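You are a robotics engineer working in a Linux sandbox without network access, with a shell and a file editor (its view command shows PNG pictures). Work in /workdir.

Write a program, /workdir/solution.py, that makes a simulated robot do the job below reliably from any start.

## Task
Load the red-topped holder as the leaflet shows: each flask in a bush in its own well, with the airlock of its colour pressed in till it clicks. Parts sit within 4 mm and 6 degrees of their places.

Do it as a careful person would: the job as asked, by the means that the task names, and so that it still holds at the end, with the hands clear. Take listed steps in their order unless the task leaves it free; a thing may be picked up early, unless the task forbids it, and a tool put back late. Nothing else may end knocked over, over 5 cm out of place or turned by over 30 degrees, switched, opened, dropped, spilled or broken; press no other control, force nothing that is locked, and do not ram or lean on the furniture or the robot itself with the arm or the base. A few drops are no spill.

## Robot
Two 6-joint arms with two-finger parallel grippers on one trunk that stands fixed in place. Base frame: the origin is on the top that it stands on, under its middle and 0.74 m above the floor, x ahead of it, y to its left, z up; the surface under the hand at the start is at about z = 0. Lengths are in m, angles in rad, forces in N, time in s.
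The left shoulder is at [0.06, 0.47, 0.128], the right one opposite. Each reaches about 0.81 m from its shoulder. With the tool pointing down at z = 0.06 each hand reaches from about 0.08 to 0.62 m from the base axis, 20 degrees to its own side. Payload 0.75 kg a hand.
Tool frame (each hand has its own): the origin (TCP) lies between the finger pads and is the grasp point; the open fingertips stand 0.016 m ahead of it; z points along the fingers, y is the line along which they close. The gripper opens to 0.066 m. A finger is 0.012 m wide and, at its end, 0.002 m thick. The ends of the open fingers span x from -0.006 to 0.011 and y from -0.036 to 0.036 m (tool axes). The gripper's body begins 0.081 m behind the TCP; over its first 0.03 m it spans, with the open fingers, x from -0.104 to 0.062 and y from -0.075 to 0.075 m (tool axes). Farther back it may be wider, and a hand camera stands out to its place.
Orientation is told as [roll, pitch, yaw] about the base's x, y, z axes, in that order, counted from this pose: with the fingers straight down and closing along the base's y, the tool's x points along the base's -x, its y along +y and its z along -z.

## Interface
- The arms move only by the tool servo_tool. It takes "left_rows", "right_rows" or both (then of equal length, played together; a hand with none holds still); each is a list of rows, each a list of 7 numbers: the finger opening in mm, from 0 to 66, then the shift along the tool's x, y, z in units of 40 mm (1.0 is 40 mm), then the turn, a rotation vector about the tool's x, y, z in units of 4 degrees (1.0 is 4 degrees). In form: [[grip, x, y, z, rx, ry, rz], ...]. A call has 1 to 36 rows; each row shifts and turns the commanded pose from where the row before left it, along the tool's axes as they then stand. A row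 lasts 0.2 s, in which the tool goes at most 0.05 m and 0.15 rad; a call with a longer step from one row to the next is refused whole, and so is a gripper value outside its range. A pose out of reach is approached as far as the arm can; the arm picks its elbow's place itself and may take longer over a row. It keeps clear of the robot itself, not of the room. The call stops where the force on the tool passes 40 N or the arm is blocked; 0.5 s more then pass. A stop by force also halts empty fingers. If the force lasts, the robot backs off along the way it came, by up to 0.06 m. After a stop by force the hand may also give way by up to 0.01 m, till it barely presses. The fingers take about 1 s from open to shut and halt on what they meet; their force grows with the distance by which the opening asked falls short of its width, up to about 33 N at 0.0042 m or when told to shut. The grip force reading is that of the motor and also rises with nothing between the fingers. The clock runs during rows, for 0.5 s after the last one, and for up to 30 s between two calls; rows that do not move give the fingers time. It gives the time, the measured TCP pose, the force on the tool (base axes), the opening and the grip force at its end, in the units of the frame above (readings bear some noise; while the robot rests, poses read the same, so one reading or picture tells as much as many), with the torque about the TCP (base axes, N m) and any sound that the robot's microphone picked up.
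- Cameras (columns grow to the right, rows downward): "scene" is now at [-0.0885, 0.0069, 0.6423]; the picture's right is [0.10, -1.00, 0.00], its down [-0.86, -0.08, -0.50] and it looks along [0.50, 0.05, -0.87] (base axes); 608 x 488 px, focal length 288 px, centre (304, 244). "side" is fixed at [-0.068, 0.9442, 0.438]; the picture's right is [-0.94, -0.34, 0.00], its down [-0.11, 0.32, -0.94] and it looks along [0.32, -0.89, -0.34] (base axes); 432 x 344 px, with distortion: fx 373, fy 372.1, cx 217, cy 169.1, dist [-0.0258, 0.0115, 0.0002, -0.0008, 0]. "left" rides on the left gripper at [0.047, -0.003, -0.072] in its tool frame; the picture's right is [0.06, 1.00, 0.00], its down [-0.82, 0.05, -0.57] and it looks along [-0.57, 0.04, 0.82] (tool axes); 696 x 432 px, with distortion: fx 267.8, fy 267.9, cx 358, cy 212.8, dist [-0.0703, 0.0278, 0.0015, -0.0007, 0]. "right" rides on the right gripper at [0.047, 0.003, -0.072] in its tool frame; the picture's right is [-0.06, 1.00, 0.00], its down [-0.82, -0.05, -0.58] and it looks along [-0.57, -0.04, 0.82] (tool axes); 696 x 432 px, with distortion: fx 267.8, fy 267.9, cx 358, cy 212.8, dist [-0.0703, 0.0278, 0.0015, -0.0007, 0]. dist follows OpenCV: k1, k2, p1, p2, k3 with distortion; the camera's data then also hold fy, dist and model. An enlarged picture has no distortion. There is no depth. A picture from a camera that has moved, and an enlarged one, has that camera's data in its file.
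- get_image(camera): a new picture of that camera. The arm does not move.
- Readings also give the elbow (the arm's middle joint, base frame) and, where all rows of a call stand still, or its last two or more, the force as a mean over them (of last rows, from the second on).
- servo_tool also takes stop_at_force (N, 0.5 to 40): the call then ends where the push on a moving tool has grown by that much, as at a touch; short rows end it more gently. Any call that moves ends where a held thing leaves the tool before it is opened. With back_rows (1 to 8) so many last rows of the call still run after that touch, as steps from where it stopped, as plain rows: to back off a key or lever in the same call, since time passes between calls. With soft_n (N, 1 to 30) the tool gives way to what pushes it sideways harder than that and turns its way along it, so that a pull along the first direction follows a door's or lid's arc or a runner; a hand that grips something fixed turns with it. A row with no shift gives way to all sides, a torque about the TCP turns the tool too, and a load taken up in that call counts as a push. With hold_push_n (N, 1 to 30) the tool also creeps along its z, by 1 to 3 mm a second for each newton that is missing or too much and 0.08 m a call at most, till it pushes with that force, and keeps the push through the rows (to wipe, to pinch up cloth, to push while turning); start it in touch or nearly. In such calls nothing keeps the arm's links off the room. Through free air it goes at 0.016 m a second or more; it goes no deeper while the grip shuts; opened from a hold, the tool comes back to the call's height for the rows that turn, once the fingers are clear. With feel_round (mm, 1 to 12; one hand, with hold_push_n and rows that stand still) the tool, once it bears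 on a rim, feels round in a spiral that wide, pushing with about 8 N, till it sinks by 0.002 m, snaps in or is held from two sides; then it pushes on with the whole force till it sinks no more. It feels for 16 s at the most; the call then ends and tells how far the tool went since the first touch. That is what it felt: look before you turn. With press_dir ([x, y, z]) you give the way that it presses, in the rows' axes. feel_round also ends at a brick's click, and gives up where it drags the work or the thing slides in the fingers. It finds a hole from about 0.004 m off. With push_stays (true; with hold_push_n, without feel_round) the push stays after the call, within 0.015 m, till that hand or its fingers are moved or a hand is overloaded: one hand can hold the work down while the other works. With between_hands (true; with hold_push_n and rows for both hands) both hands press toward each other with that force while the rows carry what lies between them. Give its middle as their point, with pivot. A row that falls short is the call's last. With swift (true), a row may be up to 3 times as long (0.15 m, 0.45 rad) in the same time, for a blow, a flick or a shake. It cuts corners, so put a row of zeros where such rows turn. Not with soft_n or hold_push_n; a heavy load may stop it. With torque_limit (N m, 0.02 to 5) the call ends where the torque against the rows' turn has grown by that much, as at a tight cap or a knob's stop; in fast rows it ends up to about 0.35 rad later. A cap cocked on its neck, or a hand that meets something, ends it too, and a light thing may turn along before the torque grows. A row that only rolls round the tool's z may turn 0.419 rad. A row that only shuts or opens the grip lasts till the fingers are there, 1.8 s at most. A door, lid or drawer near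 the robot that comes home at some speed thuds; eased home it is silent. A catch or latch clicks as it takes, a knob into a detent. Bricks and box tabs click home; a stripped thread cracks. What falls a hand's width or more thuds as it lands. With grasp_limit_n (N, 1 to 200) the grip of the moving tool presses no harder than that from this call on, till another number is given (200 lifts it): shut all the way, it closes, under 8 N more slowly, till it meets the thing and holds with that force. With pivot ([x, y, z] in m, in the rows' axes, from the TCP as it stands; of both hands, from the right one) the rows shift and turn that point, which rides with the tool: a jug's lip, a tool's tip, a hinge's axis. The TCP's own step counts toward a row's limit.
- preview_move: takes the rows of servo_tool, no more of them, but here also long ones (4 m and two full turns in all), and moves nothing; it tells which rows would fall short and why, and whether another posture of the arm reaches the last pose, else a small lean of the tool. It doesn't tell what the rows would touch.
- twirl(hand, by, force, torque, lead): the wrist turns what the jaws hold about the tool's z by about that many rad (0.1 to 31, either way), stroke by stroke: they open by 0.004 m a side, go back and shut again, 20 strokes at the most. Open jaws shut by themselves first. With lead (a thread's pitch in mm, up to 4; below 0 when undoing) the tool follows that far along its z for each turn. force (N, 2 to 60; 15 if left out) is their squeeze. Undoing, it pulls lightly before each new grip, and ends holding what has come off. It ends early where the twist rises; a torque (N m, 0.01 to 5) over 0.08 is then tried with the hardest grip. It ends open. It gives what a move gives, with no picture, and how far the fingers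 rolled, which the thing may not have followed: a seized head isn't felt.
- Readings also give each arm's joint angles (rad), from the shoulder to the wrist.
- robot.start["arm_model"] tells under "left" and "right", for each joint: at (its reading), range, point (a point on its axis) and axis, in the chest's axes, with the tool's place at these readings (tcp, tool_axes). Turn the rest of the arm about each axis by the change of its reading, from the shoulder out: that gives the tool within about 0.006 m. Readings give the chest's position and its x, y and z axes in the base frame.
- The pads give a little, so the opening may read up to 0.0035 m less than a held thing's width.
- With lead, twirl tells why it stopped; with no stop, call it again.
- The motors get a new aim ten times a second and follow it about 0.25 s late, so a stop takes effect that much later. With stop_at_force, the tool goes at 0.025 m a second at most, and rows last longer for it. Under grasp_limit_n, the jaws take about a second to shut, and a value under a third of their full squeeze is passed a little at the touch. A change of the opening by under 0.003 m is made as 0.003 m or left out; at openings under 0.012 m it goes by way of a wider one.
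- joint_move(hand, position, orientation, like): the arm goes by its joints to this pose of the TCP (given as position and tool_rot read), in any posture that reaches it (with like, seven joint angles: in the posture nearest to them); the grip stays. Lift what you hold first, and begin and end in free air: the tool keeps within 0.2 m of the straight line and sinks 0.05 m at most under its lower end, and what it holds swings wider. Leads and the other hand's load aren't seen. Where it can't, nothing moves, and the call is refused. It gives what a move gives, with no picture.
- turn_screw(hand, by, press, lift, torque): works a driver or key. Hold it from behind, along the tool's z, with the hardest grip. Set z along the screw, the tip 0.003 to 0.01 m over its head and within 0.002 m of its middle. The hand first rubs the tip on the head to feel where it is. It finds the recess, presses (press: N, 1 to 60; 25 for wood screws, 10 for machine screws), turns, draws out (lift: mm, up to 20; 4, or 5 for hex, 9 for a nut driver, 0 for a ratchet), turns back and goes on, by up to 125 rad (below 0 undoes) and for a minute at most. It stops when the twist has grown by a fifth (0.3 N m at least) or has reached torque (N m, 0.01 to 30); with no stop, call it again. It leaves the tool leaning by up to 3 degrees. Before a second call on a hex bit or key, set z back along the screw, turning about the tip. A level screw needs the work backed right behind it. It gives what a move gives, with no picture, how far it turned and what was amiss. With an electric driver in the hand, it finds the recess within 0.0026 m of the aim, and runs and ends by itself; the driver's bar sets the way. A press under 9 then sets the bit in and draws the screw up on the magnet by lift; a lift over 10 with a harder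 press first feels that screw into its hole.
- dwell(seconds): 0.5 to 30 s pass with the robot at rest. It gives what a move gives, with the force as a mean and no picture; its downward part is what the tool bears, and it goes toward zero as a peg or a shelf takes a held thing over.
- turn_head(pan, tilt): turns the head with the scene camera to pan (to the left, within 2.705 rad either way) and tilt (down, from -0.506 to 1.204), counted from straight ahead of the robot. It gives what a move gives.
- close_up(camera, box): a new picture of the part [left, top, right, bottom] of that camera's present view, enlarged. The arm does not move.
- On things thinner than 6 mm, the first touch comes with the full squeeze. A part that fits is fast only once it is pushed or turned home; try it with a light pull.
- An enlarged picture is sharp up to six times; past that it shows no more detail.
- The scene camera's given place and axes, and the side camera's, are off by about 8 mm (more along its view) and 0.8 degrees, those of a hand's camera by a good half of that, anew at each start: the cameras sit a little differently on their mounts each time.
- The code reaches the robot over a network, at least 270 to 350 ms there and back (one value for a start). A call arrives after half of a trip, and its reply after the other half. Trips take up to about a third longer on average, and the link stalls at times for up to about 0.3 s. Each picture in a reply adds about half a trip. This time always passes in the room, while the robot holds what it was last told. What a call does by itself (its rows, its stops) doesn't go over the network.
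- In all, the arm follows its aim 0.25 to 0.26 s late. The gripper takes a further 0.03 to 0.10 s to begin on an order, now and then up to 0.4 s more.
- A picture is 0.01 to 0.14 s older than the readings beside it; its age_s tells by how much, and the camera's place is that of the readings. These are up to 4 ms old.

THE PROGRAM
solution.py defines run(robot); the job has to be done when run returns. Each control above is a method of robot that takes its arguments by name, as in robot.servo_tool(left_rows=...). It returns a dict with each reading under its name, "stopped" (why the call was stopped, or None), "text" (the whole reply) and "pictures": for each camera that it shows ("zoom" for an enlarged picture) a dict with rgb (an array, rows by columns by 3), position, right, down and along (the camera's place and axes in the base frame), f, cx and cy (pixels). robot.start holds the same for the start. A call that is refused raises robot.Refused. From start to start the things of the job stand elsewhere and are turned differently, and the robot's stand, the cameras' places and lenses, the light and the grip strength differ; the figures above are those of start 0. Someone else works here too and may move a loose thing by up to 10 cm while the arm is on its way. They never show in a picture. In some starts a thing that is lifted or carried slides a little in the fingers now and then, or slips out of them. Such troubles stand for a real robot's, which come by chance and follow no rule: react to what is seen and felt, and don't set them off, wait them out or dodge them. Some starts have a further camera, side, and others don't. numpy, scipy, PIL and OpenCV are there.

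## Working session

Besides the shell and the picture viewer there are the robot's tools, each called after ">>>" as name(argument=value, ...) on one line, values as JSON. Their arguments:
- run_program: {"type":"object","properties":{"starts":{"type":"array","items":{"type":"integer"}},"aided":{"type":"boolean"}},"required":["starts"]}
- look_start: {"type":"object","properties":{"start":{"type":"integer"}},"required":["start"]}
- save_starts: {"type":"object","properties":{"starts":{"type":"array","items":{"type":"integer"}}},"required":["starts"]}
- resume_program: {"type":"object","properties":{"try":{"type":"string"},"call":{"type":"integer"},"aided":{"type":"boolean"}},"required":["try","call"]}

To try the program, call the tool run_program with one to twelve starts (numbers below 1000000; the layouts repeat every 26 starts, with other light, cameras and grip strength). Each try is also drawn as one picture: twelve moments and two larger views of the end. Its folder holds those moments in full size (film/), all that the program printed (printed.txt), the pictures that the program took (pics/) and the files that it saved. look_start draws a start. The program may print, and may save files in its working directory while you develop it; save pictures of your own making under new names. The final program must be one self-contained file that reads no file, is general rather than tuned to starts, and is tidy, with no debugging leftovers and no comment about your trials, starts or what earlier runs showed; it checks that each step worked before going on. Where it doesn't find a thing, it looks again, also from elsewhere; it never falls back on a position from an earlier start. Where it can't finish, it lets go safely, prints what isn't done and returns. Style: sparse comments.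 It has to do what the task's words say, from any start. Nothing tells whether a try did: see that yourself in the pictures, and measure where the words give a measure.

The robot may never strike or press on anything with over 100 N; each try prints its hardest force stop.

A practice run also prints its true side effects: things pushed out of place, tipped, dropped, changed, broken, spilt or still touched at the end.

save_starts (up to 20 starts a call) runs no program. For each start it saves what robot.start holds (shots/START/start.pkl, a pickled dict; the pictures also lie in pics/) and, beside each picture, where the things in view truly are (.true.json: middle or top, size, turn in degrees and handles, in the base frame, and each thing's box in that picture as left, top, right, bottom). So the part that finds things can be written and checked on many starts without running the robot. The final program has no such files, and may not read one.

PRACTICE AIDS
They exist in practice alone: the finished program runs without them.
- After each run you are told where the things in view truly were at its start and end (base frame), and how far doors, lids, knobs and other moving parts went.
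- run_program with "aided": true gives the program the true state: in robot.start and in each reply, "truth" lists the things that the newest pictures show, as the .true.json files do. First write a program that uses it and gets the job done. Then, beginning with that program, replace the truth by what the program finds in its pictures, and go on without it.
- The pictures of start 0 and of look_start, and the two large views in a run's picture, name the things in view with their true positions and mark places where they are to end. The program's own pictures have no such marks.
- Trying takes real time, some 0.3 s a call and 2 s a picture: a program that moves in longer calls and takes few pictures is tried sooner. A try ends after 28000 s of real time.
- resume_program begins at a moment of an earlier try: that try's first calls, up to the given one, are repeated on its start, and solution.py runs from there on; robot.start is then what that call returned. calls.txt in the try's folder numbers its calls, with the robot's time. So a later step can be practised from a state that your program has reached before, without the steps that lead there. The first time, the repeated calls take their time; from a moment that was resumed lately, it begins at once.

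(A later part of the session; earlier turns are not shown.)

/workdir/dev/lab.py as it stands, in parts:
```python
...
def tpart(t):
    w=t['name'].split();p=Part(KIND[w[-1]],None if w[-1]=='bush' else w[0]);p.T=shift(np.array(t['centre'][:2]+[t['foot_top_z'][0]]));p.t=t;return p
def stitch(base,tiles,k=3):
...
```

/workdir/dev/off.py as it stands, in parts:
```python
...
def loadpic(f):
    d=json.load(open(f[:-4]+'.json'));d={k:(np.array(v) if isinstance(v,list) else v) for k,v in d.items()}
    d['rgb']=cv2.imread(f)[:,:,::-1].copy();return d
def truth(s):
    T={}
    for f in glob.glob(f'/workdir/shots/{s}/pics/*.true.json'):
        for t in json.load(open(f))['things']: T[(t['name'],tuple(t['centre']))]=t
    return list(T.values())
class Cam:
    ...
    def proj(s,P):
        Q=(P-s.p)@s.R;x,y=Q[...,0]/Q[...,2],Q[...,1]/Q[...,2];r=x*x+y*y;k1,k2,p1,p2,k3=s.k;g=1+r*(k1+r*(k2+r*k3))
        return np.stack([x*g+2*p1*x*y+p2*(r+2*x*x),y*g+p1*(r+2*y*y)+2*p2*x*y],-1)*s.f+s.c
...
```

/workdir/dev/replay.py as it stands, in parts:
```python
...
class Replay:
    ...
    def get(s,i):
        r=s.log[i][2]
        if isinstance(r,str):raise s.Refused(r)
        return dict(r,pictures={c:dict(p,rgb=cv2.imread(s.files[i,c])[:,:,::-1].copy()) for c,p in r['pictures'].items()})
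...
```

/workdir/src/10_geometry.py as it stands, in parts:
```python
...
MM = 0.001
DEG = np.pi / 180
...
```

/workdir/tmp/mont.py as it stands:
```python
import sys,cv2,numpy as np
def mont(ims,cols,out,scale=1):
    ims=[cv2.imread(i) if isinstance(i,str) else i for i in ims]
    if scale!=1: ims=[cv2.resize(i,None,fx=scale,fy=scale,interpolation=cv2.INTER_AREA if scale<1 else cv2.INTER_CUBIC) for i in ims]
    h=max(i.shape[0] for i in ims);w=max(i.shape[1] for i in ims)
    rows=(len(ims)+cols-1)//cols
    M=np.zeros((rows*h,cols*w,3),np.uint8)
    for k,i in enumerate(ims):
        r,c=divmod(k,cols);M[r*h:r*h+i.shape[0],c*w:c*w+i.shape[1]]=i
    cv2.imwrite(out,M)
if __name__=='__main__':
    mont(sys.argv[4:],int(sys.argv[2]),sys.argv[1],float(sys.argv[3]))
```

```bash
cd /workdir && cat dev/off.py | head -30; cat dev/b7.py; cat src/30_vision.py | sed -n 150,260p
```

```text
import sys,glob,json,pickle,cv2,numpy as np
sys.path.insert(0,'/workdir/tmp');sys.path.insert(0,'/workdir/dev')
from mont import mont
from scipy.optimize import least_squares
from scipy.ndimage import map_coordinates,gaussian_filter,gaussian_filter1d
from scipy.spatial.transform import Rotation as Rot
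np.set_printoptions(precision=4,suppress=True,linewidth=180)
def loadpic(f):
    d=json.load(open(f[:-4]+'.json'));d={k:(np.array(v) if isinstance(v,list) else v) for k,v in d.items()}
    d['rgb']=cv2.imread(f)[:,:,::-1].copy();return d
def truth(s):
    T={}
    for f in glob.glob(f'/workdir/shots/{s}/pics/*.true.json'):
        for t in json.load(open(f))['things']: T[(t['name'],tuple(t['centre']))]=t
    return list(T.values())
class Cam:
    def __init__(s,d):
        s.im=d['rgb'].astype(np.float32);s.p=np.array(d['position']);R=np.stack([d['right'],d['down'],d['along']],1)
        u,_,v=np.linalg.svd(R);s.R=u@v;s.f=np.array([d['f'],d.get('fy',d['f'])]);s.c=np.array([d['cx'],d['cy']])-.5;s.k=np.array(d.get('dist',np.zeros(5)))
        s.p0,s.R0=s.p.copy(),s.R.copy()
    def adj(s,x): s.p=s.p0+x[:3];s.R=Rot.from_rotvec(x[3:6]).as_matrix()@s.R0;return s
    def proj(s,P):
        Q=(P-s.p)@s.R;x,y=Q[...,0]/Q[...,2],Q[...,1]/Q[...,2];r=x*x+y*y;k1,k2,p1,p2,k3=s.k;g=1+r*(k1+r*(k2+r*k3))
        return np.stack([x*g+2*p1*x*y+p2*(r+2*x*x),y*g+p1*(r+2*y*y)+2*p2*x*y],-1)*s.f+s.c
    def hit(s,uv,z):
        K=np.array([[s.f[0],0,s.c[0]],[0,s.f[1],s.c[1]],[0,0,1]])
        n=cv2.undistortPoints(np.array(uv,float).reshape(-1,1,2),K,s.k).reshape(-1,2);d=np.c_[n,np.ones(len(n))]@s.R.T
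        return s.p+d*((z-s.p[2])/d[:,2])[:,None]
    def inside(s,uv,m=3): return (uv[...,0]>m)&(uv[...,1]>m)&(uv[...,0]<s.im.shape[1]-1-m)&(uv[...,1]<s.im.shape[0]-1-m)
    def sample(s,P,im=None):
from lab import *
# planner dry run on true layouts
import os
def scene_for(s):
    f=f'/workdir/tmp/fix{s}.pkl'
    if not os.path.exists(f):
        d=stitch(pickle.load(open(f'/workdir/shots/{s}/start.pkl','rb'))['pictures']['scene'],[]);v=View(d,camera_pose(d));S=Scene();S.find_fixtures(v)
        pickle.dump((S.holder and S.holder.T,S.leaflet and S.leaflet.T),open(f,'wb'))
    H,L=pickle.load(open(f,'rb'))
    if H is None or L is None:return
    S=Scene();S.holder=HOLDER.at(H);S.leaflet=Leaflet(L);S.racks=[RACKS[0].at(H@shift([.002,.2875,0])),RACKS[1].at(H@shift([.017,-.411,0]))]
    S.parts=[tpart(t) for t in truth(s) if t['name']!='leaflet']
    for p in S.parts:
        if p.t['tilt']>20:p.T=shift(p.t['centre'])@turn('z',1.4)@turn('y',p.t['tilt']*DEG)@shift(-p.height/2*Z)
    return S
sol.trace=lambda *a:0
for s in map(int,sys.argv[1:]):
    S=scene_for(s)
    if S is None:print(s,'no fixtures');continue
    class R:start=pickle.load(open(f'/workdir/shots/{s}/start.pkl','rb'))
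    J=Job(R);J.scene=S;J.wells={'red':3,'yellow':1,'blue':4,'green':2};J.eye=np.array([-.08,0,.65]);o=[];t0=time.time()
    while J.undone() and len(o)<26:
        p=J.next_move()
        if not p:o.append('STUCK');break
        o.append('%s%s%s:%s%.0f/%.0f'%((p.part.colour or '')[:1],p.part.kind.name[0].upper(),'' if p.goal[2,3] else '*',p.arm.side[0],np.arctan2(-p.grasp[2,0],-p.grasp[2,2])*100,p.cost));p.part.T=p.goal
        if p.goal[2,3]:J.clicked.add(p.part)
    print(s,len(S.parts),(S.holder.foot[:2]*1e3).round(),' '.join(o),'%.0fs'%(time.time()-t0),flush=True)

def refine(pairs, free, reaches=(5, 3, 2, 2)):
    """Moves the free bodies and views till the outlines lie on the pictures' edges.

    pairs lists (view, body); free maps a body or view to (frame, six spreads of its pose in that frame).
    Gives the information matrix that the pictures supply.
    """
    nodes = list(free)
    first = [node.T for node in nodes]
    stiffness = np.diag(np.concatenate([1 / np.maximum(free[node][1], 1e-6) ** 2 for node in nodes]))
    state = np.zeros(6 * len(nodes))
    for reach in reaches:
        rows, offsets, weights = [], [], []
        for view, body in pairs:
            edges = find_edges(view, body, reach)
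            moved = view.project(edges.point[:, None] + 0.1 * MM * np.eye(3)) - edges.pixel[:, None]
            pull = (moved * edges.normal[:, None]).sum(2) / (0.1 * MM)
            row = np.zeros((len(pull), len(nodes), 6))
            for node, sign in ((body, 1), (view, -1)):
                if node in free:
                    frame = free[node][0]
                    local = pull @ frame[:3, :3]
                    row[:, nodes.index(node)] = sign * np.c_[local, np.cross(apply(inv(frame), edges.point), local)]
            rows.append(row.reshape(len(pull), len(state)))
            offsets.append(edges.offset)
            weights.append(edges.weight)
        J, offset, weight = np.vstack(rows), np.concatenate(offsets), np.concatenate(weights)
        step = np.zeros(len(state))
        for width in reach * np.array([0.7, 0.5, 0.35, 0.3, 0.3]):
            trust = weight / (1 + ((offset - J @ step) / width) ** 2)
            information = J.T @ (trust[:, None] * J)
            step = np.linalg.solve(information + stiffness, J.T @ (trust * offset) - stiffness @ state)
        state += step
        for node, T, change in zip(nodes, first, state.reshape(-1, 6)):
            node.T = free[node][0] @ rigid(change) @ inv(free[node][0]) @ T
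    return information


def best_of(trials):
    return max(trials, key=lambda trial: trial[0])


def spreads(flat, up, tilt, spin=0.0):
    return np.array([flat * MM, flat * MM, up * MM, tilt * DEG, tilt * DEG, spin * DEG])


def slide(view, body, seeds, blur):
    """Slides the body's outline so that its mark visits the seed pixels; gives the best score and its seed."""
    contour, pixel, normal, _ = view.outline(body)
    stride = [1, view.open.shape[1]]
    offset = np.rint(pixel - view.project(body.mark(view.foot))).astype(int) @ stride
    normal = (normal * np.where(np.isin(contour.cue, (DARK, BLACK)), 1, -1)[:, None]).astype(np.float32)
    say = np.where(contour.cue == ANY, 0.5, 1).astype(np.float32)
    score = np.zeros(len(seeds))
    for colour, some in ((None, contour.cue != PAINT), (body.colour, contour.cue == PAINT)):
        dx, dy = view.field(colour, blur).take((seeds @ stride)[:, None] + offset[some], axis=1, mode='clip')
        match = dx * normal[some, 0] + dy * normal[some, 1]
        score += (match * ((match > 0) | (contour.cue[some] == ANY))) ** 2 @ say[some]
    return score.max() / max(say.sum(), 40), seeds[score.argmax()]


def around(pixel, span):
    return np.rint(pixel).astype(int) + grid(*[np.arange(-(span // 2), span // 2 + 1, dtype=int) * 2] * 2)


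def register(view, bodies, span, spread):
    """Corrects the view's pose on bodies whose places are known and that show within span pixels of them."""
    first, marks = view.T, np.array([body.mark(view.foot) for body in bodies])

    def misfit(x, pixels):
        view.T = first @ rigid(x * spread)
        return np.r_[(view.project(marks) - pixels).ravel(), x]

    for reach, blur in ((span, 3.0), (span // 4, 1.6)):
        pixels = [slide(view, body, around(pixel, reach), blur)[1] for body, pixel in zip(bodies, view.project(marks))]
        misfit(least_squares(misfit, np.zeros(6), args=(pixels,)).x, pixels)
    return refine([(view, body) for body in bodies], {view: (view.T, spread)}, (9, 6, 4, 3, 2))


def nudge(view, body, span):
    """Moves the body across the line of sight, by up to span pixels, to where its outline fits best."""
    mark = body.mark(view.foot)
    pixel = slide(view, body, around(view.project(mark), span), 3.0)[1]
    body.T = shift(view.foot + view.ray(pixel) * norm(mark - view.foot) - mark) @ body.T


def set_down(view, body, pixel, level):
    """The body moved, without turning, till it rests on that level with its mark at the pixel."""
    body = body.at(shift((level - body.lowest) * Z) @ body.T)
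    for _ in range(3):
        mark = body.mark(view.foot)
        body.T = shift(view.at_height(pixel, mark[2]) - mark) @ body.T
    return body


def hunt(view, shapes, mask, blur, count):
    """The likeliest places of these shapes on the table, with their marks within the mask."""
    seeds = np.argwhere((mask & view.open)[::2, ::2])[:, ::-1] * 2
    tiles = seeds // 64 @ [1, 1000]
    found = []
    for tile in np.unique(tiles):
        group = seeds[tiles == tile]
        for shape in shapes if len(group) > 3 else ():
            found.append((*slide(view, set_down(view, shape, group.mean(0), 0), group, blur), shape))
    found.sort(key=lambda entry: -entry[0])
    return [set_down(view, shape, seed, 0) for score, seed, shape in found[:count] if score > 0.15]
```

```bash
cd /workdir && cat > dev/d2.py <<'E'
from off import *
import os
for s in sorted((int(x) for x in os.listdir('/workdir/shots')),key=lambda s:(s%26,s)):
    for t in truth(s):
        if t['name']!='leaflet' and (t['tilt']>3 or t['foot_top_z'][0]>0.003):print(s,s%26,t['name'],t['centre'],t['tilt'],t['foot_top_z'],{k:v for k,v in t.items() if k in('turn','size','yaw')})
print(t)
ims=[]
for s in (21,47,73,99,125,12,38,64,90,116,1,27,53,79):
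    d=loadpic(f'/workdir/shots/{s}/pics/000_scene.png');c=Cam(d)
    P=np.array([0.14,-0.42,0.02])
    for t in truth(s):
        if t['name']!='leaflet' and (t['tilt']>3 or t['foot_top_z'][0]>0.003):P=np.array(t['centre'])
    u=c.proj(P);im=cv2.getRectSubPix(d['rgb'][:,:,::-1].copy(),(80,80),tuple(map(float,u)));im=cv2.resize(im,None,fx=3,fy=3,interpolation=cv2.INTER_CUBIC)
    cv2.putText(im,str(s),(4,20),0,.7,(0,255,255),2);ims.append(im)
ims.append(ims[0]*0)
cv2.imwrite('/workdir/tmp/v.png',np.vstack([np.hstack(ims[i:i+5]) for i in (0,5,10)]))
E
cd dev && timeout 100 python d2.py
```

```text
1 1 green topped airlock [0.231, -0.516, 0.015] 89 [-0.008, 0.038] {'size': [0.032, 0.032, 0.079], 'yaw': 88.0}
27 1 green topped airlock [0.231, -0.516, 0.015] 89 [-0.008, 0.038] {'size': [0.032, 0.032, 0.079], 'yaw': 88.0}
53 1 green topped airlock [0.231, -0.516, 0.015] 89 [-0.008, 0.038] {'size': [0.032, 0.032, 0.079], 'yaw': 88.0}
79 1 green topped airlock [0.231, -0.516, 0.015] 89 [-0.008, 0.038] {'size': [0.032, 0.032, 0.079], 'yaw': 88.0}
4 4 green banded flask [0.19, 0.541, 0.065] 4 [-0.001, 0.132] {'size': [0.046, 0.046, 0.128], 'yaw': -148.0}
4 4 red topped airlock [0.265, 0.167, 0.046] 0 [0.006, 0.085] {'size': [0.032, 0.032, 0.079], 'yaw': -58.0}
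30 4 green banded flask [0.19, 0.541, 0.065] 4 [-0.001, 0.132] {'size': [0.046, 0.046, 0.128], 'yaw': -148.0}
30 4 red topped airlock [0.265, 0.167, 0.046] 0 [0.006, 0.085] {'size': [0.032, 0.032, 0.079], 'yaw': -58.0}
10 10 yellow banded flask [0.272, 0.414, 0.066] 6 [-0.001, 0.132] {'size': [0.046, 0.046, 0.128], 'yaw': 9.0}
36 10 yellow banded flask [0.272, 0.414, 0.066] 6 [-0.001, 0.132] {'size': [0.046, 0.046, 0.128], 'yaw': 9.0}
12 12 red topped airlock [0.135, -0.531, 0.056] 0 [0.016, 0.095] {'size': [0.032, 0.032, 0.079], 'yaw': 14.0}
38 12 red topped airlock [0.135, -0.531, 0.056] 0 [0.016, 0.095] {'size': [0.032, 0.032, 0.079], 'yaw': 14.0}
64 12 red topped airlock [0.135, -0.531, 0.056] 0 [0.016, 0.095] {'size': [0.032, 0.032, 0.079], 'yaw': 14.0}
90 12 red topped airlock [0.135, -0.531, 0.056] 0 [0.016, 0.095] {'size': [0.032, 0.032, 0.079], 'yaw': 14.0}
116 12 red topped airlock [0.135, -0.531, 0.056] 0 [0.016, 0.095] {'size': [0.032, 0.032, 0.079], 'yaw': 14.0}
13 13 red banded flask [0.199, 0.275, 0.066] 6 [-0.001, 0.133] {'size': [0.046, 0.046, 0.128], 'yaw': -47.0}
39 13 red banded flask [0.198, 0.275, 0.066] 6 [-0.001, 0.133] {'size': [0.046, 0.046, 0.128], 'yaw': -47.0}
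14 14 blue topped airlock [0.428, -0.372, 0.015] 89 [-0.004, 0.035] {'size': [0.032, 0.032, 0.079], 'yaw': -95.0}
20 20 red topped airlock [0.358, -0.075, 0.046] 0 [0.006, 0.085] {'size': [0.032, 0.032, 0.079], 'yaw': 39.0}
20 20 green topped airlock [0.418, -0.402, 0.015] 89 [-0.004, 0.035] {'size': [0.032, 0.032, 0.079], 'yaw': 97.0}
21 21 green topped airlock [0.204, -0.453, 0.015] 89 [-0.007, 0.038] {'size': [0.032, 0.032, 0.079], 'yaw': 92.0}
47 21 green topped airlock [0.204, -0.453, 0.015] 89 [-0.007, 0.038] {'size': [0.032, 0.032, 0.079], 'yaw': 92.0}
73 21 green topped airlock [0.204, -0.453, 0.015] 89 [-0.007, 0.038] {'size': [0.032, 0.032, 0.079], 'yaw': 92.0}
99 21 green topped airlock [0.204, -0.453, 0.015] 89 [-0.007, 0.038] {'size': [0.032, 0.032, 0.079], 'yaw': 92.0}
125 21 green topped airlock [0.204, -0.453, 0.015] 89 [-0.007, 0.038] {'size': [0.032, 0.032, 0.079], 'yaw': 92.0}
22 22 red banded flask [0.266, 0.067, 0.07] 0 [0.006, 0.134] {'size': [0.046, 0.046, 0.128], 'yaw': -97.0}
22 22 blue banded flask [0.307, 0.355, 0.05] 61 [-0.01, 0.109] {'size': [0.046, 0.046, 0.128], 'yaw': -27.0}
{'name': 'leaflet', 'centre': [0.636, 0.14, 0.133], 'size': [0.42, 0.193, 0.265], 'yaw': -91.0, 'tilt': 0, 'foot_top_z': [0.0, 0.265], 'box': [200, 221, 538, 435]}
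```

View /workdir/tmp/v.png

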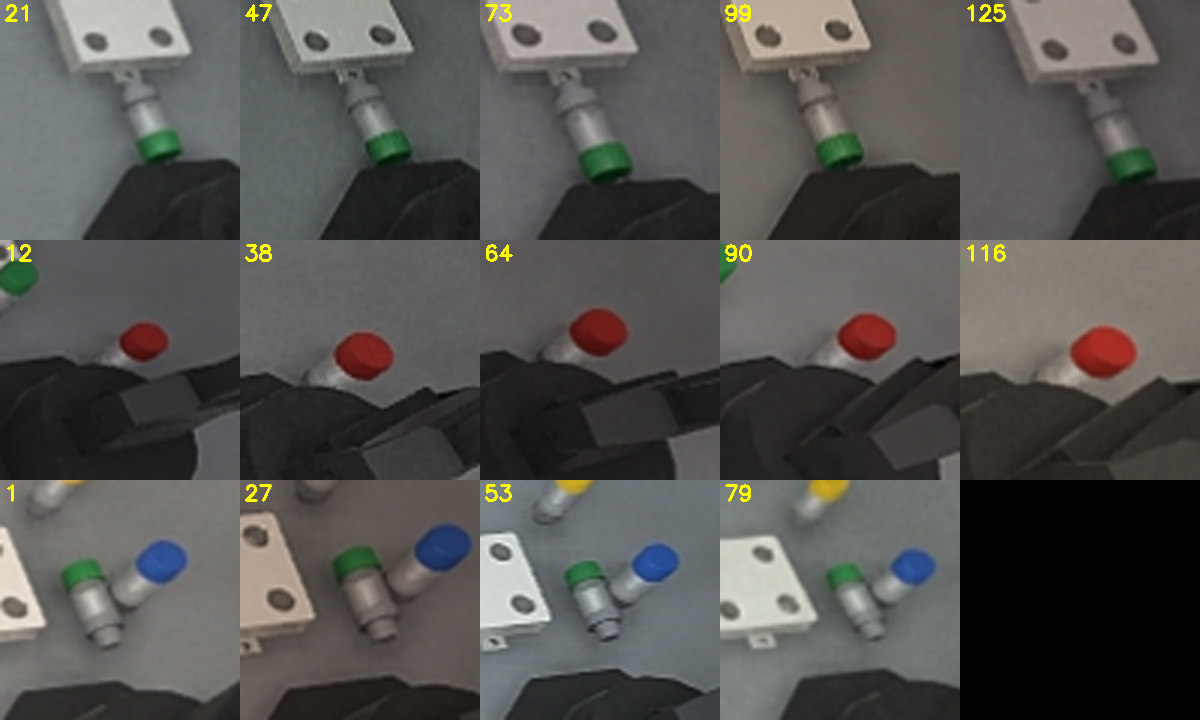

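```bash
cd /workdir && awk '/=== carry red airlock/{c++} c>=1 && c<=2' runs/013_start38/printed.txt | head -30 | cut -c1-260; echo; awk '/=== carry red airlock/{c++} c==1' runs/013_start12/printed.txt | head -14 | cut -c1-260; ls runs | grep -E "start(12|38)"
```

```text
[45 82] === carry red airlock right [ 137.4 -533.    16. ] -> [ 200. -360.    0.] cost 12.79 8.20 tilt 0.00 [-39.1 -48.3 151.4  -0.8  78.5  -2.6]
[47 91] spot red airlock 0.93 [ 0.4  2.6 -0.9] 0.00 TRUE-off [-0.2  2.6 -1.4] tilt 1
[49 95] at grasp [0.2 0.4 2.4] [-0.9 -0.2  3. ]
[50 97] gripped 30.30
[50 99]    !! servo_tool stopped in row 4 (right hand): the held thing left the tool; the commanded pose is now the measured one None
Trying again: stopped in row 4 (right hand): the held thing left the tool; the commanded pose is now the measured one.
[61 107] found red airlock 0.76 [ 138.  -533.7   16. ] 0.00 TRUE-off [ 0.   0.3 -0.5] tilt 1
[61 107] === carry red airlock right [ 138.  -533.7   16. ] -> [ 200. -360.    0.] cost 12.79 8.20 tilt 0.00 [-39.1 -48.1 151.3  -0.8  78.3  -2.7]
[63 116] spot red airlock 0.91 [ 0.5  2.3 -1. ] 0.00 TRUE-off [-0.5  2.6 -1.5] tilt 1
[65 120] at grasp [-0.   0.3  2.4] [-1.1 -0.2  1.7]
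[66 122] gripped 30.30
[66 124]    !! servo_tool stopped in row 4 (right hand): the held thing left the tool; the commanded pose is now the measured one None
Trying again: stopped in row 4 (right hand): the held thing left the tool; the commanded pose is now the measured one.
[77 132] found red airlock 0.75 [ 139.6 -534.5   16. ] 0.00 TRUE-off [-0.4  0.5 -0.5] tilt 1

007_start12
010_start12
011_start12
012_start12
013_start38awk: fatal: cannot open file `runs/013_start12/printed.txt' for reading: No such file or directory
```

```bash
cd /workdir && for r in 011 012; do awk '/=== carry red airlock/{c++} c==1' runs/${r}_start12/printed.txt | head -10 | cut -c1-260; echo; done; grep -n "red airlock\|!!" runs/013_start38/printed.txt | sed -n 8,30p | cut -c1-220; cat > dev/d3.py <<'E'
from replay import *
import io,contextlib
R=Replay('013_start38')
for i in range(46,54):
    n,k,r=R.log[i]
    print(i,n,np.array(r['right_position'])/MM,np.array(r['right_tool_rot'])/DEG,np.array(r['right_joint angles'])/DEG,r['right_gripper_width'],r['right_grasp_force'],r['right_ft_force'],[ (t['centre'],t['tilt']) for t in r.get('truth') or [] if 'red topped air' in t['name']],[R.files.get((i,c)) for c in r['pictures']])
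E
cd dev; python d3.py
```

```text
53:[63 116] spot red airlock 0.91 [ 0.5  2.3 -1. ] 0.00 TRUE-off [-0.5  2.6 -1.5] tilt 1
56:[66 124]    !! servo_tool stopped in row 4 (right hand): the held thing left the tool; the commanded pose is now the measured one None
58:[77 132] found red airlock 0.75 [ 139.6 -534.5   16. ] 0.00 TRUE-off [-0.4  0.5 -0.5] tilt 1
59:[77 132] === carry red airlock right [ 139.6 -534.5   16. ] -> [ 200. -360.    0.] cost 14.84 10.24 tilt 0.00 [-39.5 -47.9 151.3  -0.8  78.   20.9]
60:[79 142] spot red airlock 0.93 [1.2 2.6 0.9] 0.00 TRUE-off [0.8 3.1 0.4] tilt 1
63:[82 149]    !! servo_tool stopped in row 4 (right hand): the held thing left the tool; the commanded pose is now the measured one None
65:[93 158] found red airlock 0.55 [ 145.8 -574.7    3.1] 18.88 TRUE-off [  5.3 -26.  -15.5] tilt 3
117:[201 337] track red airlock 0.45 [ 0.2 -0.4  0. ] TRUE-off [ -1.1 -23.7 -15.5] tilt 2
129:[225 375] track red airlock 0.06 [-4.6 -0.1 -0. ] TRUE-off [-95.7  59.2  24.5] tilt 89
130:[225 375] found red airlock 0.70 [ 207.1 -600.2   15.6] 89.57 TRUE-off [-1.3  0.5 -0.1] tilt 89
175:[308 527]    !! servo_tool None snap
187:[331 561]    !! servo_tool None snap
200:[355 597]    !! servo_tool None snap
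202:[367 607] === carry red airlock right [ 207.2 -600.4   15.2] -> [120. 220.   0.] cost 12.97 5.22 tilt 0.90 [-37.7  24.  108.4  -3.   86.6  -2. ]
203:[369 615] spot red airlock 0.87 [2.4 2.5 5.4] 87.55 TRUE-off [1.2 2.7 4.5] tilt 89
206:[374 623] load red airlock 0.77 [ -0.1  -0.   -0.4  -3.8 -24.1   4.8] TRUE-off [1.5 2.8 3.5] tilt 89
207:[377 634] load red airlock 0.84 [ 0.  -0.1  0.   1.2  1.  -1.4] TRUE-off [-0.9 -0.4  1.5] tilt 3
211:[391 653] === carry red airlock left [120.4 220.2   0. ] -> [350.9  35.8 120. ] cost 0.09 0.01 tilt 0.30 [-77.  -20.5 143.5   3.3  40.9  -4.7]
212:[393 661] spot red airlock 0.91 [-0.3 -1.2  1.1] 0.00 TRUE-off [-0.9 -1.1  0.6] tilt 0
215:[398 668] load red airlock 0.81 [  -0.6    0.1    0.7  -12.9 -125.1    3.1] TRUE-off [ 0.9 -4.6  0.3] tilt 0
217:[400 673] load red airlock 0.86 [  0.6  -0.2  -1.9  19.1 114.5  -5.1] TRUE-off [-1.2  0.4  1.2] tilt 7
222:[403 680]    !! servo_tool None snap
46 servo_tool [ 138.3 -538.   165.2] [ -0.92   1.09 -36.5 ] [-39.08 -50.19   0.   140.37  -0.97  90.99  -2.69] 0.051 0.0 [2.2, -1.0, 1.8] [([0.138, -0.533, 0.056], 1)] []Traceback (most recent call last):
  File "/workdir/dev/d3.py", line 6, in <module>
    print(i,n,np.array(r['right_position'])/MM,np.array(r['right_tool_rot'])/DEG,np.array(r['right_joint angles'])/DEG,r['right_gripper_width'],r['right_grasp_force'],r['right_ft_force'],[ (t['centre'],t['tilt']) for t in r.get('truth') or [] if 'red topped air' in t['name']],[R.files.get((i,c)) for c in r['pictures']])
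                       ~^^^^^^^^^^^^^^^^^^
KeyError: 'right_position'
```

```bash
cd /workdir && ls runs/013_start38/film runs/012_start12/film; python - <<'E'
import pickle
s=pickle.load(open('/workdir/shots/12/start.pkl','rb'))
for j in s['arm_model']['right'].items(): print(j)
E
```

```text
runs/012_start12/film:
00_89s.png
01_89s.png
02_94s.png
03_94s.png
04_94s.png
05_99s.png
06_99s.png
07_105s.png
08_105s.png
09_105s.png
10_106s.png
11_106s.png

runs/013_start38/film:
00_0s.png
01_30s.png
02_68s.png
03_97s.png
04_124s.png
05_158s.png
06_229s.png
07_287s.png
08_354s.png
09_442s.png
10_578s.png
11_693s.png
('at', [0.07645, -0.08604, 0.0, 1.51582, -0.00192, 1.72264, 0.07295])
('range', [[-3.05433, 3.05433], [-1.81514, 1.22173], [0.0, 0.0], [0.03491, 3.10669], [-3.05433, 3.05433], [-1.8326, 2.19911], [-3.05433, 3.05433]])
('point', [[0.06, -0.47, -0.048], [0.06, -0.47, 0.0], [0.06, -0.47, 0.0], [0.0934, -0.4674, 0.304], [0.2909, -0.4523, 0.3322], [0.3896, -0.4448, 0.3462], [0.3885, -0.445, 0.2415]])
('axis', [[0.0, 0.0, 1.0], [-0.0764, 0.9971, 0.0], [0.0, 0.0, 0.0], [-0.0764, 0.9971, 0.0], [0.9872, 0.0756, 0.1406], [-0.0761, 0.9971, -0.002], [-0.0106, -0.0028, -0.9999]])
('slides', [False, False, False, False, False, False, False])
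('tcp', [0.3875, -0.4453, 0.1465])
('tool_axes', [[-0.9999, -0.0023, 0.0098], [-0.0023, 1.0, -0.0028], [-0.0098, -0.0028, -0.9999]])
```

```bash
cd /workdir && cut -c1-250 runs/012_start12/printed.txt | head -30;  cut -c1-250 runs/011_start12/printed.txt | head -30; cat > dev/d3.py <<'E'
from replay import *
import io,contextlib
R=Replay('013_start38')
for i in range(46,54):
    n,k,r=R.log[i]
    if 'right_position' not in r: print(i,n,[R.files.get((i,c)) for c in r['pictures']]);continue
    print(i,n,np.array(r['right_position'])/MM,np.array(r['right_tool_rot'])/DEG,np.array(r['right_joint angles'])/DEG,r['right_gripper_width'],r['right_grasp_force'],r['right_ft_force'],[ (t['centre'],t['tilt']) for t in r.get('truth') or [] if 'red topped air' in t['name']],[R.files.get((i,c)) for c in r['pictures']])
E
cd dev; python d3.py
```

```text
-40 [(3, 141), (3, 131), (3, 127), (3, 126), (3, 125), (3, 76)]
0 [(3, 140), (3, 129), (3, 125), (3, 123), (3, 123), (3, 79)]
45 [(3, 142), (3, 133), (3, 131), (3, 129), (3, 100), (3, 81)]
85 [(3, 139), (3, 126), (3, 124), (3, 122), (3, 122), (3, 76)]
[(3, 87, 3), (3, 63, -15), (3, 60, -17), (0, 50, -24)]
2 40 [0.015, 0.015, 0.017, 0.017, 0.015]
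2 66 [0.015, 0.015, 0.017, 0.017, 0.015]
3 40 [0.014, 0.014, 0.012, 0.015, 0.014]
3 66 [0.014, 0.014, 0.012, 0.015, 0.014]
[48 89] cpu 0.11 wall 27.00
{'stopped': None, 'text': "right hand would fall short: row 2 (row 2: the arm would meet the robot's body; short by 0.021 m and 0.0 rad; no clear posture reaches the last pose from here)", 'right hand would fall short': "row 2 (row 2: the arm would m
-0.9 [-37.2  -0.9 137.3  -0.9  95.1  -0.8] right hand would fall short: row 2 (row 2: the arm would meet the robot's body; short by 0.021 m and 0.0 rad; no clear posture reaches the last pose from here)
-0.9 [-14.7  -3.1 140.1 -11.5  93.6 -10. ] right hand would fall short: row 2 (row 2: the arm would meet the robot's body; short by 0.022 m and 0.0 rad; no clear posture reaches the last pose from here)
-0.9 [ 17.3 -12.5 150.3 -23.6  89.5 -20.1] right hand would fall short: row 2 (row 2: the arm would meet the robot's body; short by 0.02 m and 0.0 rad; no clear posture reaches the last pose from here)
-0.9 [ 92.8 -44.5 169.6 -21.5 102.3 -22.5] right hand would fall short: row 1, 2 (row 1: the arm would meet the robot's body; short by 0.048 m and 1.658 rad; no clear posture reaches the last pose from here)
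-0.7 [-37.3 -10.5 140.5  -0.8  90.1  -1. ] right hand would fall short: row 2 (row 2: the arm would meet the robot's body; short by 0.019 m and 0.0 rad; no clear posture reaches the last pose from here)
-0.7 [-16.5 -13.  142.9 -10.6  89.  -12.6] right hand would fall short: row 2 (row 2: the arm would meet the robot's body; short by 0.018 m and 0.0 rad; no clear posture reaches the last pose from here)
-0.7 [ 12.5 -23.4 151.7 -22.   86.4 -27.2] right hand would fall short: row 2 (row 2: the arm would meet the robot's body; short by 0.021 m and 0.0 rad; no clear posture reaches the last pose from here)
-0.7 [ 79.2 -61.  167.3 -25.8 104.6 -40.4] right hand would fall short: row 1, 2 (row 1: the arm would meet the robot's body; short by 0.038 m and 1.518 rad; no clear posture reaches the last pose from here)
-0.35 [-37.8 -28.7 146.9  -0.6  81.8  -1.6] right hand would fall short: row 2 (row 2: the arm would meet the robot's body; short by 0.014 m and 0.0 rad; no clear posture reaches the last pose from here)
-0.35 [-22.7 -31.  148.4  -7.7  81.3 -20.3] right hand would fall short: row 2 (row 2: the arm would meet the robot's body; short by 0.015 m and 0.0 rad; no clear posture reaches the last pose from here)
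-0.35 [ -3.9 -40.6 153.5 -15.9  80.2 -47.3] right hand would fall short: row 2 (row 2: the arm would meet the robot's body; short by 0.017 m and 0.0 rad; no clear posture reaches the last pose from here)
-0.35 [   0.6  -69.1  161.6  -17.8   77.9 -117.1] right hand would fall short: row 1, 2 (row 1: the arm would meet the robot's body; short by 0.016 m and 0.89 rad; no clear posture reaches the last pose from here)
0.0 [-39.  -48.9 154.1   0.   74.7  -3. ] right hand would fall short: row 2 (row 2: the arm would meet the robot's body; short by 0.014 m and 0.0 rad; no clear posture reaches the last pose from here)
0.0 [-38.  -49.1 154.2   0.   74.9 -38. ] right hand would fall short: row 2 (row 2: the arm would meet the robot's body; short by 0.014 m and 0.0 rad; no clear posture reaches the last pose from here)
0.0 [-37.4 -49.7 154.4   0.   75.3 -85.4] right hand would fall short: row 2 (row 2: the arm would meet the robot's body; short by 0.012 m and 0.0 rad; no clear posture reaches the last pose from here)
0.0 [ -38.5  -50.6  154.7    0.    75.9 -158.5] right hand would fall short: row 2 (row 2: the arm would meet the robot's body; short by 0.011 m and 0.0 rad; no clear posture reaches the last pose from here)
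0.15 [-40.3 -58.4 157.3   0.7  72.5  -4.4] right hand would fall short: row 2 (row 2: the arm would meet the robot's body; short by 0.015 m and 0.0 rad; no clear posture reaches the last pose from here)
0.15 [-51.7 -55.8 156.7   7.   73.9 -53.3] right hand would fall short: row 2 (row 2: the arm would meet the robot's body; short by 0.014 m and 0.0 rad; no clear posture reaches the last pose from here)
0.15 [ -54.8  -48.9  154.5    8.6   76.5 -105. ] right hand would fall short: row 2 (row 2: the arm would meet the robot's body; short by 0.017 m and 0.0 rad; no clear posture reaches the last pose from here)
0.15 [ -43.6  -42.   151.8    2.5   78.5 -164.3] right hand would fall short: row 2 (row 2: the arm would meet the robot's body; short by 0.012 m and 0.0 rad; no clear posture reaches the last pose from here)
0.7 every row is in reach
0.6 every row is in reach
0.55 every row is in reach
0.5 every row is in reach
0.45 every row is in reach
0.4 every row is in reach
0.3 every row is in reach
[27 89] cpu 0.06 wall 14.45
46 servo_tool [ 138.3 -538.   165.2] [ -0.92   1.09 -36.5 ] [-39.08 -50.19   0.   140.37  -0.97  90.99  -2.69] 0.051 0.0 [2.2, -1.0, 1.8] [([0.138, -0.533, 0.056], 1)] []
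47 get_image ['/workdir/runs/013_start38/pics/059_right.png']
48 servo_tool [ 138.4 -534.3  131.9] [ -0.92   1.6  -36.73] [-37.59 -49.9    0.   146.68  -0.92  84.8   -0.92] 0.051 0.0 [-0.7, 0.4, 2.8] [([0.138, -0.533, 0.056], 1)] []
49 servo_tool [ 138.2 -533.6  105.8] [ -0.57   1.66 -36.61] [-38.1  -48.59   0.   151.32  -0.57  79.18  -1.38] 0.051 0.1 [-0.9, -0.2, 3.0] [([0.138, -0.533, 0.056], 1)] []
50 servo_tool [ 137.8 -533.8  105.5] [ -0.69   1.78 -36.27] [-37.99 -48.59   0.   151.32  -0.8   79.13  -1.6 ] 0.0303 27.0 [-0.7, -2.1, 10.2] [([0.138, -0.533, 0.056], 1)] []
51 servo_tool [ 136.8 -533.5  127.4] [ -0.4    1.78 -36.38] [-38.62 -50.02   0.   147.59  -0.52  84.22  -2.18] 0.0 18.9 [0.7, 1.4, 0.0] [([0.138, -0.534, 0.056], 1)] []
52 servo_tool [ 136.7 -533.6  127.4] [ -0.57   1.78 -36.5 ] [-38.22 -50.02   0.   147.59  -0.69  84.28  -1.72] 0.0513 0.1 [-1.3, 1.8, -0.6] [([0.138, -0.534, 0.056], 1)] []
53 servo_tool [ 136.6 -532.7  171.5] [ -0.69   1.78 -37.01] [-37.7  -50.82   0.   139.4   -0.69  93.22  -0.69] 0.0513 0.1 [0.2, 0.0, -2.8] [([0.138, -0.534, 0.056], 1)] []
```

View /workdir/runs/013_start38/film/03_97s.png

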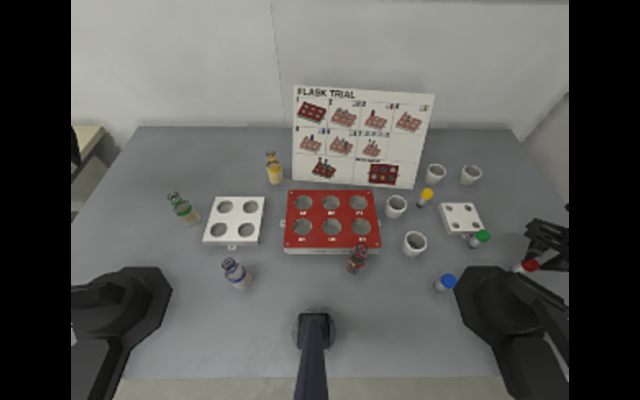

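```bash
cd /workdir && cat > dev/d3.py <<'E'
from replay import *
for run in ('007_start12','010_start12','013_start38'):
    log=pickle.load(open(f'/workdir/runs/{run}/log.pkl','rb'))[0];last=None;t=0
    print(run)
    for i,(n,k,r) in enumerate(log):
        if isinstance(r,str):continue
        t=r.get('t',t)
        for x in r.get('truth') or []:
            if 'red topped air' in x['name'] and (x['centre'],x['tilt'])!=last:
                last=(x['centre'],x['tilt']);print('  ',i,round(t),last,end=';')
    print('end',t)
log=pickle.load(open(f'/workdir/runs/013_start38/log.pkl','rb'))[0]
prev=None
for i,(n,k,r) in enumerate(log):
    if n=='servo_tool':
        s=list(k)[0].split('_')[0]
        if prev is not None and prev[s+'_gripper_width']>0.045 and abs(r[s+'_gripper_width']-.0303)<.001:print(i,s,prev[s+'_ft_force'],r[s+'_ft_force'],r[s+'_gripper_width'],r[s+'_grasp_force'])
        prev=r
E
cd dev; python d3.py; sed -n 48,52p ../runs/013_start38/calls.txt | cut -c1-600; grep -n "red airlock\|!!\|Stopped\|Trying" ../runs/010_start12/printed.txt | head -20 | cut -c1-220
```

```text
007_start12
48 93.4 s servo_tool
49 95.2 s servo_tool
50 96.9 s servo_tool
51 98.8 s servo_tool
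52 100.8 s servo_tool
16:[9 4] found red airlock 0.73 [ 134.8 -530.5   16. ] 0.00 TRUE-off [-0.2  0.5 -0.5] tilt 0
44:[45 81] track red airlock 0.76 [ 2.4 -2.3  0. ] TRUE-off [-0.7  0.2 -0.5] tilt 1
45:[45 81] === carry red airlock right [ 137.3 -532.8   16. ] -> [ 200. -380.    0.] cost 6.42 0.00 tilt -0.35 [-36.6 -27.7 146.4  -1.6  82.8   0.3]
46:[47 89] spot red airlock 1.00 [0.5 0.2 1.6] 0.00 TRUE-off [-0.3  0.5  1.1] tilt 1
48:Trying again: the fingers did not get round the red airlock.
49:[59 100] === carry red airlock right [ 137.8 -533.4   16. ] -> [ 200. -380.    0.] cost 6.42 0.00 tilt -0.35 [-36.7 -27.5 146.3  -1.6  82.8   0.2]
50:[61 108] spot red airlock 1.00 [0.3 0.1 1.7] 0.00 TRUE-off [0.1 0.6 1.2] tilt 1
52:Trying again: the fingers did not get round the red airlock.
53:[73 119] === carry red airlock right [ 138.5 -534.    16. ] -> [ 200. -380.    0.] cost 6.42 0.00 tilt -0.35 [-36.7 -27.3 146.2  -1.7  82.7   0.2]
54:[75 127] spot red airlock 1.00 [0.7 0.3 1.5] 0.00 TRUE-off [0.2 0.3 1. ] tilt 1
56:Trying again: the fingers did not get round the red airlock.
57:[87 138] === carry red airlock right [ 139.8 -534.7   16. ] -> [ 200. -380.    0.] cost 6.42 0.00 tilt -0.35 [-36.6 -26.9 145.9  -1.6  82.6   0.3]
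58:[89 146] spot red airlock 1.00 [1.1 0.4 2. ] 0.00 TRUE-off [0.9 0.7 1.5] tilt 1
60:Trying again: the fingers did not get round the red airlock.
94:[171 270] track red airlock 0.85 [ 2.1 -0.9  0. ] TRUE-off [ 0.   0.8 -0.5] tilt 0
106:[194 304] track red airlock 0.79 [ 2.  -0.8  0. ] TRUE-off [-0.   1.  -0.5] tilt 1
118:[219 345] track red airlock 0.61 [ 3.5 -0.8 -0. ] TRUE-off [-0.6  0.2 -0.5] tilt 2
133:[251 394] track red airlock 0.74 [ 2.8 -0.9  0. ] TRUE-off [ 0.2  2.3 -0.5] tilt 5
146:[277 437] track red airlock 0.04 [-2.   4.7 -0. ] TRUE-off [-89.8  95.1  39.5] tilt 89
147:[277 437] found red airlock 0.67 [ 208.2 -607.5   15.7] 89.66 TRUE-off [-1.5  0.8 -0.1] tilt 89Traceback (most recent call last):
  File "/workdir/dev/d3.py", line 5, in <module>
    for i,(n,k,r) in enumerate(log):
          ^^^^^^^
ValueError: not enough values to unpack (expected 3, got 1)
```

```bash
cd /workdir/dev && sed -i "s/'007_start12',//" d3.py && python d3.py; python - <<'E'
import pickle
log=pickle.load(open(f'/workdir/runs/013_start38/log.pkl','rb'))[0]
for i in (49,50,51):print(log[i][2].keys() if i==49 else '', {k:v for k,v in log[i][2].items() if 'short' in k or 'note' in k})
E
tail -30 ../runs/012_start12/solution.py
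```

```text
010_start12
   0 0 ([0.135, -0.531, 0.056], 0);   11 20 ([0.136, -0.531, 0.056], 0);   15 30 ([0.136, -0.532, 0.056], 1);   23 47 ([0.137, -0.532, 0.056], 1);   31 62 ([0.137, -0.533, 0.056], 1);   38 80 ([0.138, -0.533, 0.056], 1);   52 99 ([0.138, -0.534, 0.056], 1);   66 118 ([0.139, -0.534, 0.056], 1);   76 129 ([0.139, -0.535, 0.056], 1);   78 132 ([0.14, -0.535, 0.056], 1);   90 148 ([0.141, -0.535, 0.056], 1);   95 157 ([0.141, -0.536, 0.056], 1);   102 166 ([0.142, -0.536, 0.056], 1);   117 191 ([0.142, -0.537, 0.056], 1);   118 196 ([0.143, -0.537, 0.056], 1);   136 223 ([0.144, -0.537, 0.056], 1);   138 226 ([0.144, -0.538, 0.056], 1);   149 242 ([0.145, -0.538, 0.056], 1);   159 258 ([0.146, -0.538, 0.056], 1);   163 265 ([0.146, -0.539, 0.056], 1);   167 270 ([0.146, -0.539, 0.056], 0);   172 277 ([0.147, -0.539, 0.056], 0);   181 291 ([0.147, -0.539, 0.056], 1);   183 294 ([0.148, -0.539, 0.056], 1);   190 304 ([0.148, -0.54, 0.056], 1);   195 314 ([0.149, -0.54, 0.056], 1);   201 321 ([0.15, -0.54, 0.056], 1);   202 326 ([0.15, -0.54, 0.056], 2);   208 334 ([0.151, -0.54, 0.056], 2);   215 345 ([0.152, -0.54, 0.056], 2);   220 353 ([0.152, -0.541, 0.056], 3);   227 366 ([0.153, -0.541, 0.056], 3);   231 371 ([0.153, -0.542, 0.056], 3);   236 377 ([0.153, -0.542, 0.056], 4);   238 379 ([0.154, -0.542, 0.056], 4);   244 393 ([0.154, -0.543, 0.056], 4);   250 394 ([0.154, -0.543, 0.056], 5);   252 402 ([0.155, -0.543, 0.056], 5);   256 408 ([0.244, -0.614, 0.023], 69);   257 410 ([0.242, -0.631, 0.016], 89);   381 613 ([0.242, -0.63, 0.085], 89);   383 619 ([0.473, -0.13, 0.199], 34);   384 623 ([0.126, 0.22, 0.064], 2);   386 626 ([0.123, 0.22, 0.046], 2);   387 627 ([0.122, 0.222, 0.04], 1);   390 632 ([0.122, 0.221, 0.04], 0);   404 656 ([0.123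, 0.221, 0.04], 2);   405 657 ([0.124, 0.224, 0.059], 2);   406 657 ([0.124, 0.223, 0.059], 2);   407 662 ([0.352, 0.036, 0.197], 1);   408 662 ([0.352, 0.036, 0.197], 0);   409 664 ([0.354, 0.035, 0.176], 0);   410 665 ([0.353, 0.037, 0.178], 1);   411 667 ([0.352, 0.034, 0.177], 0);   412 668 ([0.353, 0.035, 0.177], 0);   413 670 ([0.353, 0.036, 0.164], 1);   414 671 ([0.351, 0.039, 0.161], 0);   415 672 ([0.352, 0.037, 0.16], 0);   416 673 ([0.351, 0.037, 0.16], 0);   417 675 ([0.352, 0.037, 0.16], 0);end 682.6
013_start38
   0 0 ([0.135, -0.531, 0.056], 0);   11 20 ([0.136, -0.531, 0.056], 0);   15 30 ([0.136, -0.532, 0.056], 1);   23 48 ([0.137, -0.532, 0.056], 1);   30 63 ([0.137, -0.533, 0.056], 1);   39 82 ([0.138, -0.533, 0.056], 1);   51 99 ([0.138, -0.534, 0.056], 1);   62 116 ([0.139, -0.534, 0.056], 1);   70 131 ([0.14, -0.535, 0.056], 1);   81 146 ([0.141, -0.535, 0.056], 2);   90 158 ([0.141, -0.536, 0.056], 2);   91 158 ([0.142, -0.536, 0.056], 2);   92 158 ([0.142, -0.536, 0.056], 3);   97 178 ([0.143, -0.536, 0.056], 3);   100 184 ([0.143, -0.536, 0.056], 2);   107 190 ([0.143, -0.537, 0.056], 2);   110 200 ([0.143, -0.537, 0.056], 1);   114 206 ([0.144, -0.537, 0.056], 1);   121 219 ([0.144, -0.537, 0.056], 2);   125 229 ([0.145, -0.538, 0.056], 2);   135 240 ([0.145, -0.538, 0.056], 1);   141 251 ([0.146, -0.538, 0.056], 1);   148 266 ([0.146, -0.539, 0.056], 0);   156 275 ([0.147, -0.539, 0.056], 1);   159 279 ([0.147, -0.539, 0.056], 0);   171 302 ([0.148, -0.539, 0.056], 0);   172 303 ([0.148, -0.54, 0.056], 0);   179 310 ([0.148, -0.54, 0.056], 1);   182 314 ([0.149, -0.54, 0.056], 1);   190 327 ([0.15, -0.54, 0.056], 1);   192 329 ([0.15, -0.54, 0.056], 2);   197 337 ([0.151, -0.54, 0.056], 2);   202 346 ([0.153, -0.542, 0.057], 5);   203 346 ([0.154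, -0.543, 0.057], 5);   209 358 ([0.185, -0.565, 0.06], 7);   210 358 ([0.25, -0.615, 0.019], 88);   211 360 ([0.241, -0.623, 0.016], 89);   373 623 ([0.241, -0.623, 0.085], 89);   375 630 ([0.467, -0.112, 0.2], 33);   376 634 ([0.122, 0.219, 0.062], 3);   378 636 ([0.121, 0.22, 0.044], 3);   379 638 ([0.121, 0.221, 0.04], 3);   380 639 ([0.121, 0.222, 0.04], 2);   382 643 ([0.121, 0.22, 0.04], 0);   396 666 ([0.121, 0.22, 0.04], 1);   397 668 ([0.122, 0.221, 0.06], 1);   398 668 ([0.122, 0.221, 0.06], 0);   399 673 ([0.348, 0.038, 0.195], 7);   401 676 ([0.351, 0.034, 0.178], 1);   402 677 ([0.351, 0.035, 0.165], 1);   403 679 ([0.35, 0.037, 0.161], 1);   404 680 ([0.351, 0.036, 0.16], 0);end 690.0
50 right [-0.9, -0.2, 3.0] [-0.7, -2.1, 10.2] 0.0303 27.0
66 right [-1.1, -0.2, 1.7] [-0.2, 1.3, 10.1] 0.0303 26.7
82 right [-1.0, 0.3, 2.4] [2.3, -0.7, 7.8] 0.0303 27.0
301 right [0.8, -0.6, 3.6] [1.7, 0.6, 8.6] 0.0303 27.2
325 right [0.6, 0.3, 1.6] [1.6, -0.4, 5.9] 0.0306 27.4
348 right [1.0, -0.2, 3.0] [0.3, -0.4, 6.6] 0.0303 26.7
372 right [1.0, -1.4, 1.1] [0.2, -1.9, 4.5] 0.0303 27.0
396 left [0.3, -0.4, 3.1] [0.4, 0.9, 6.0] 0.0306 26.9
dict_keys(['stopped', 'text', 't', 'left_position', 'left_tool_rot', 'left_ft_force', 'left_ft_torque', 'left_gripper_width', 'left_grasp_force', 'left_joint angles', 'left_elbow', 'right_position', 'right_tool_rot', 'right_ft_force', 'right_ft_torque', 'right_gripper_width', 'right_grasp_force', 'right_joint angles', 'right_elbow', "right joints allow a turn about the tool's z of", 'chest position', 'chest axes', 'head pan, tilt', 'truth', 'pictures']) {}
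 {}
 {}
    t0=time.process_time();w0=time.time()
    try:main(Spy(robot))
    except Exception:traceback.print_exc(file=__import__('sys').stdout)
    finally:
        pickle.dump((LOG,MOVES),open('log.pkl','wb'));trace('cpu',time.process_time()-t0,'wall',time.time()-w0)

def main(robot):
    import re
    L=Link(robot);a=Arm(L,'right')
    def pv(Ts,op=51):
        rows=[];c=a.read
        for T in Ts:
            rows.append([op]+list(unrigid(inv(c)@T)/np.repeat([40*MM,4*DEG],3)));c=T
        t=robot.preview_move(right_rows=rows)['text'];m=re.search(r'\(row (\d+):.*?short by (\S+) m',t)
        return (int(m[1]),float(m[2])) if m else (0,0)
    S=shift(a.shoulder*[1,1,0])
    for az in (-40,0,45,85):
        o=[]
        for z in (.02,.05,.07,.08,.087,.095):
            f=lambda r,z=z:S@turn('z',az*DEG)@shift([r,0,z+.016])@DOWN
            k,s=pv([f(.22,.15),f(.22),f(.07)],30);o.append((k,round(70+s*1e3)))
        print(az,o)
    o=[]
    for z in (.02,.06,.1,.15):
        f=lambda r,z=z:turn('z',-.8)@shift([r,0,z+.016])@turn('z',2.4)@DOWN
        k,s=pv([S@shift([.22,0,.2])@DOWN,f(.3),f(.05)],30);o.append((k,round(50+s*1e3),round(min(POST.distance(p).min() for p in a.skin(f(.05+s)[None],51))*1e3)))
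    print(o)
    P=shift([.1373,-.5328,.016]);G=grasps(AIRLOCK)
    for i in (2,3):
      for op in (40,66):print(i,op,[pv([P@G[i,j]@shift(-.06*Z),P@G[i,j]],op)[1] for j in (27,1,4,20,23)])
```

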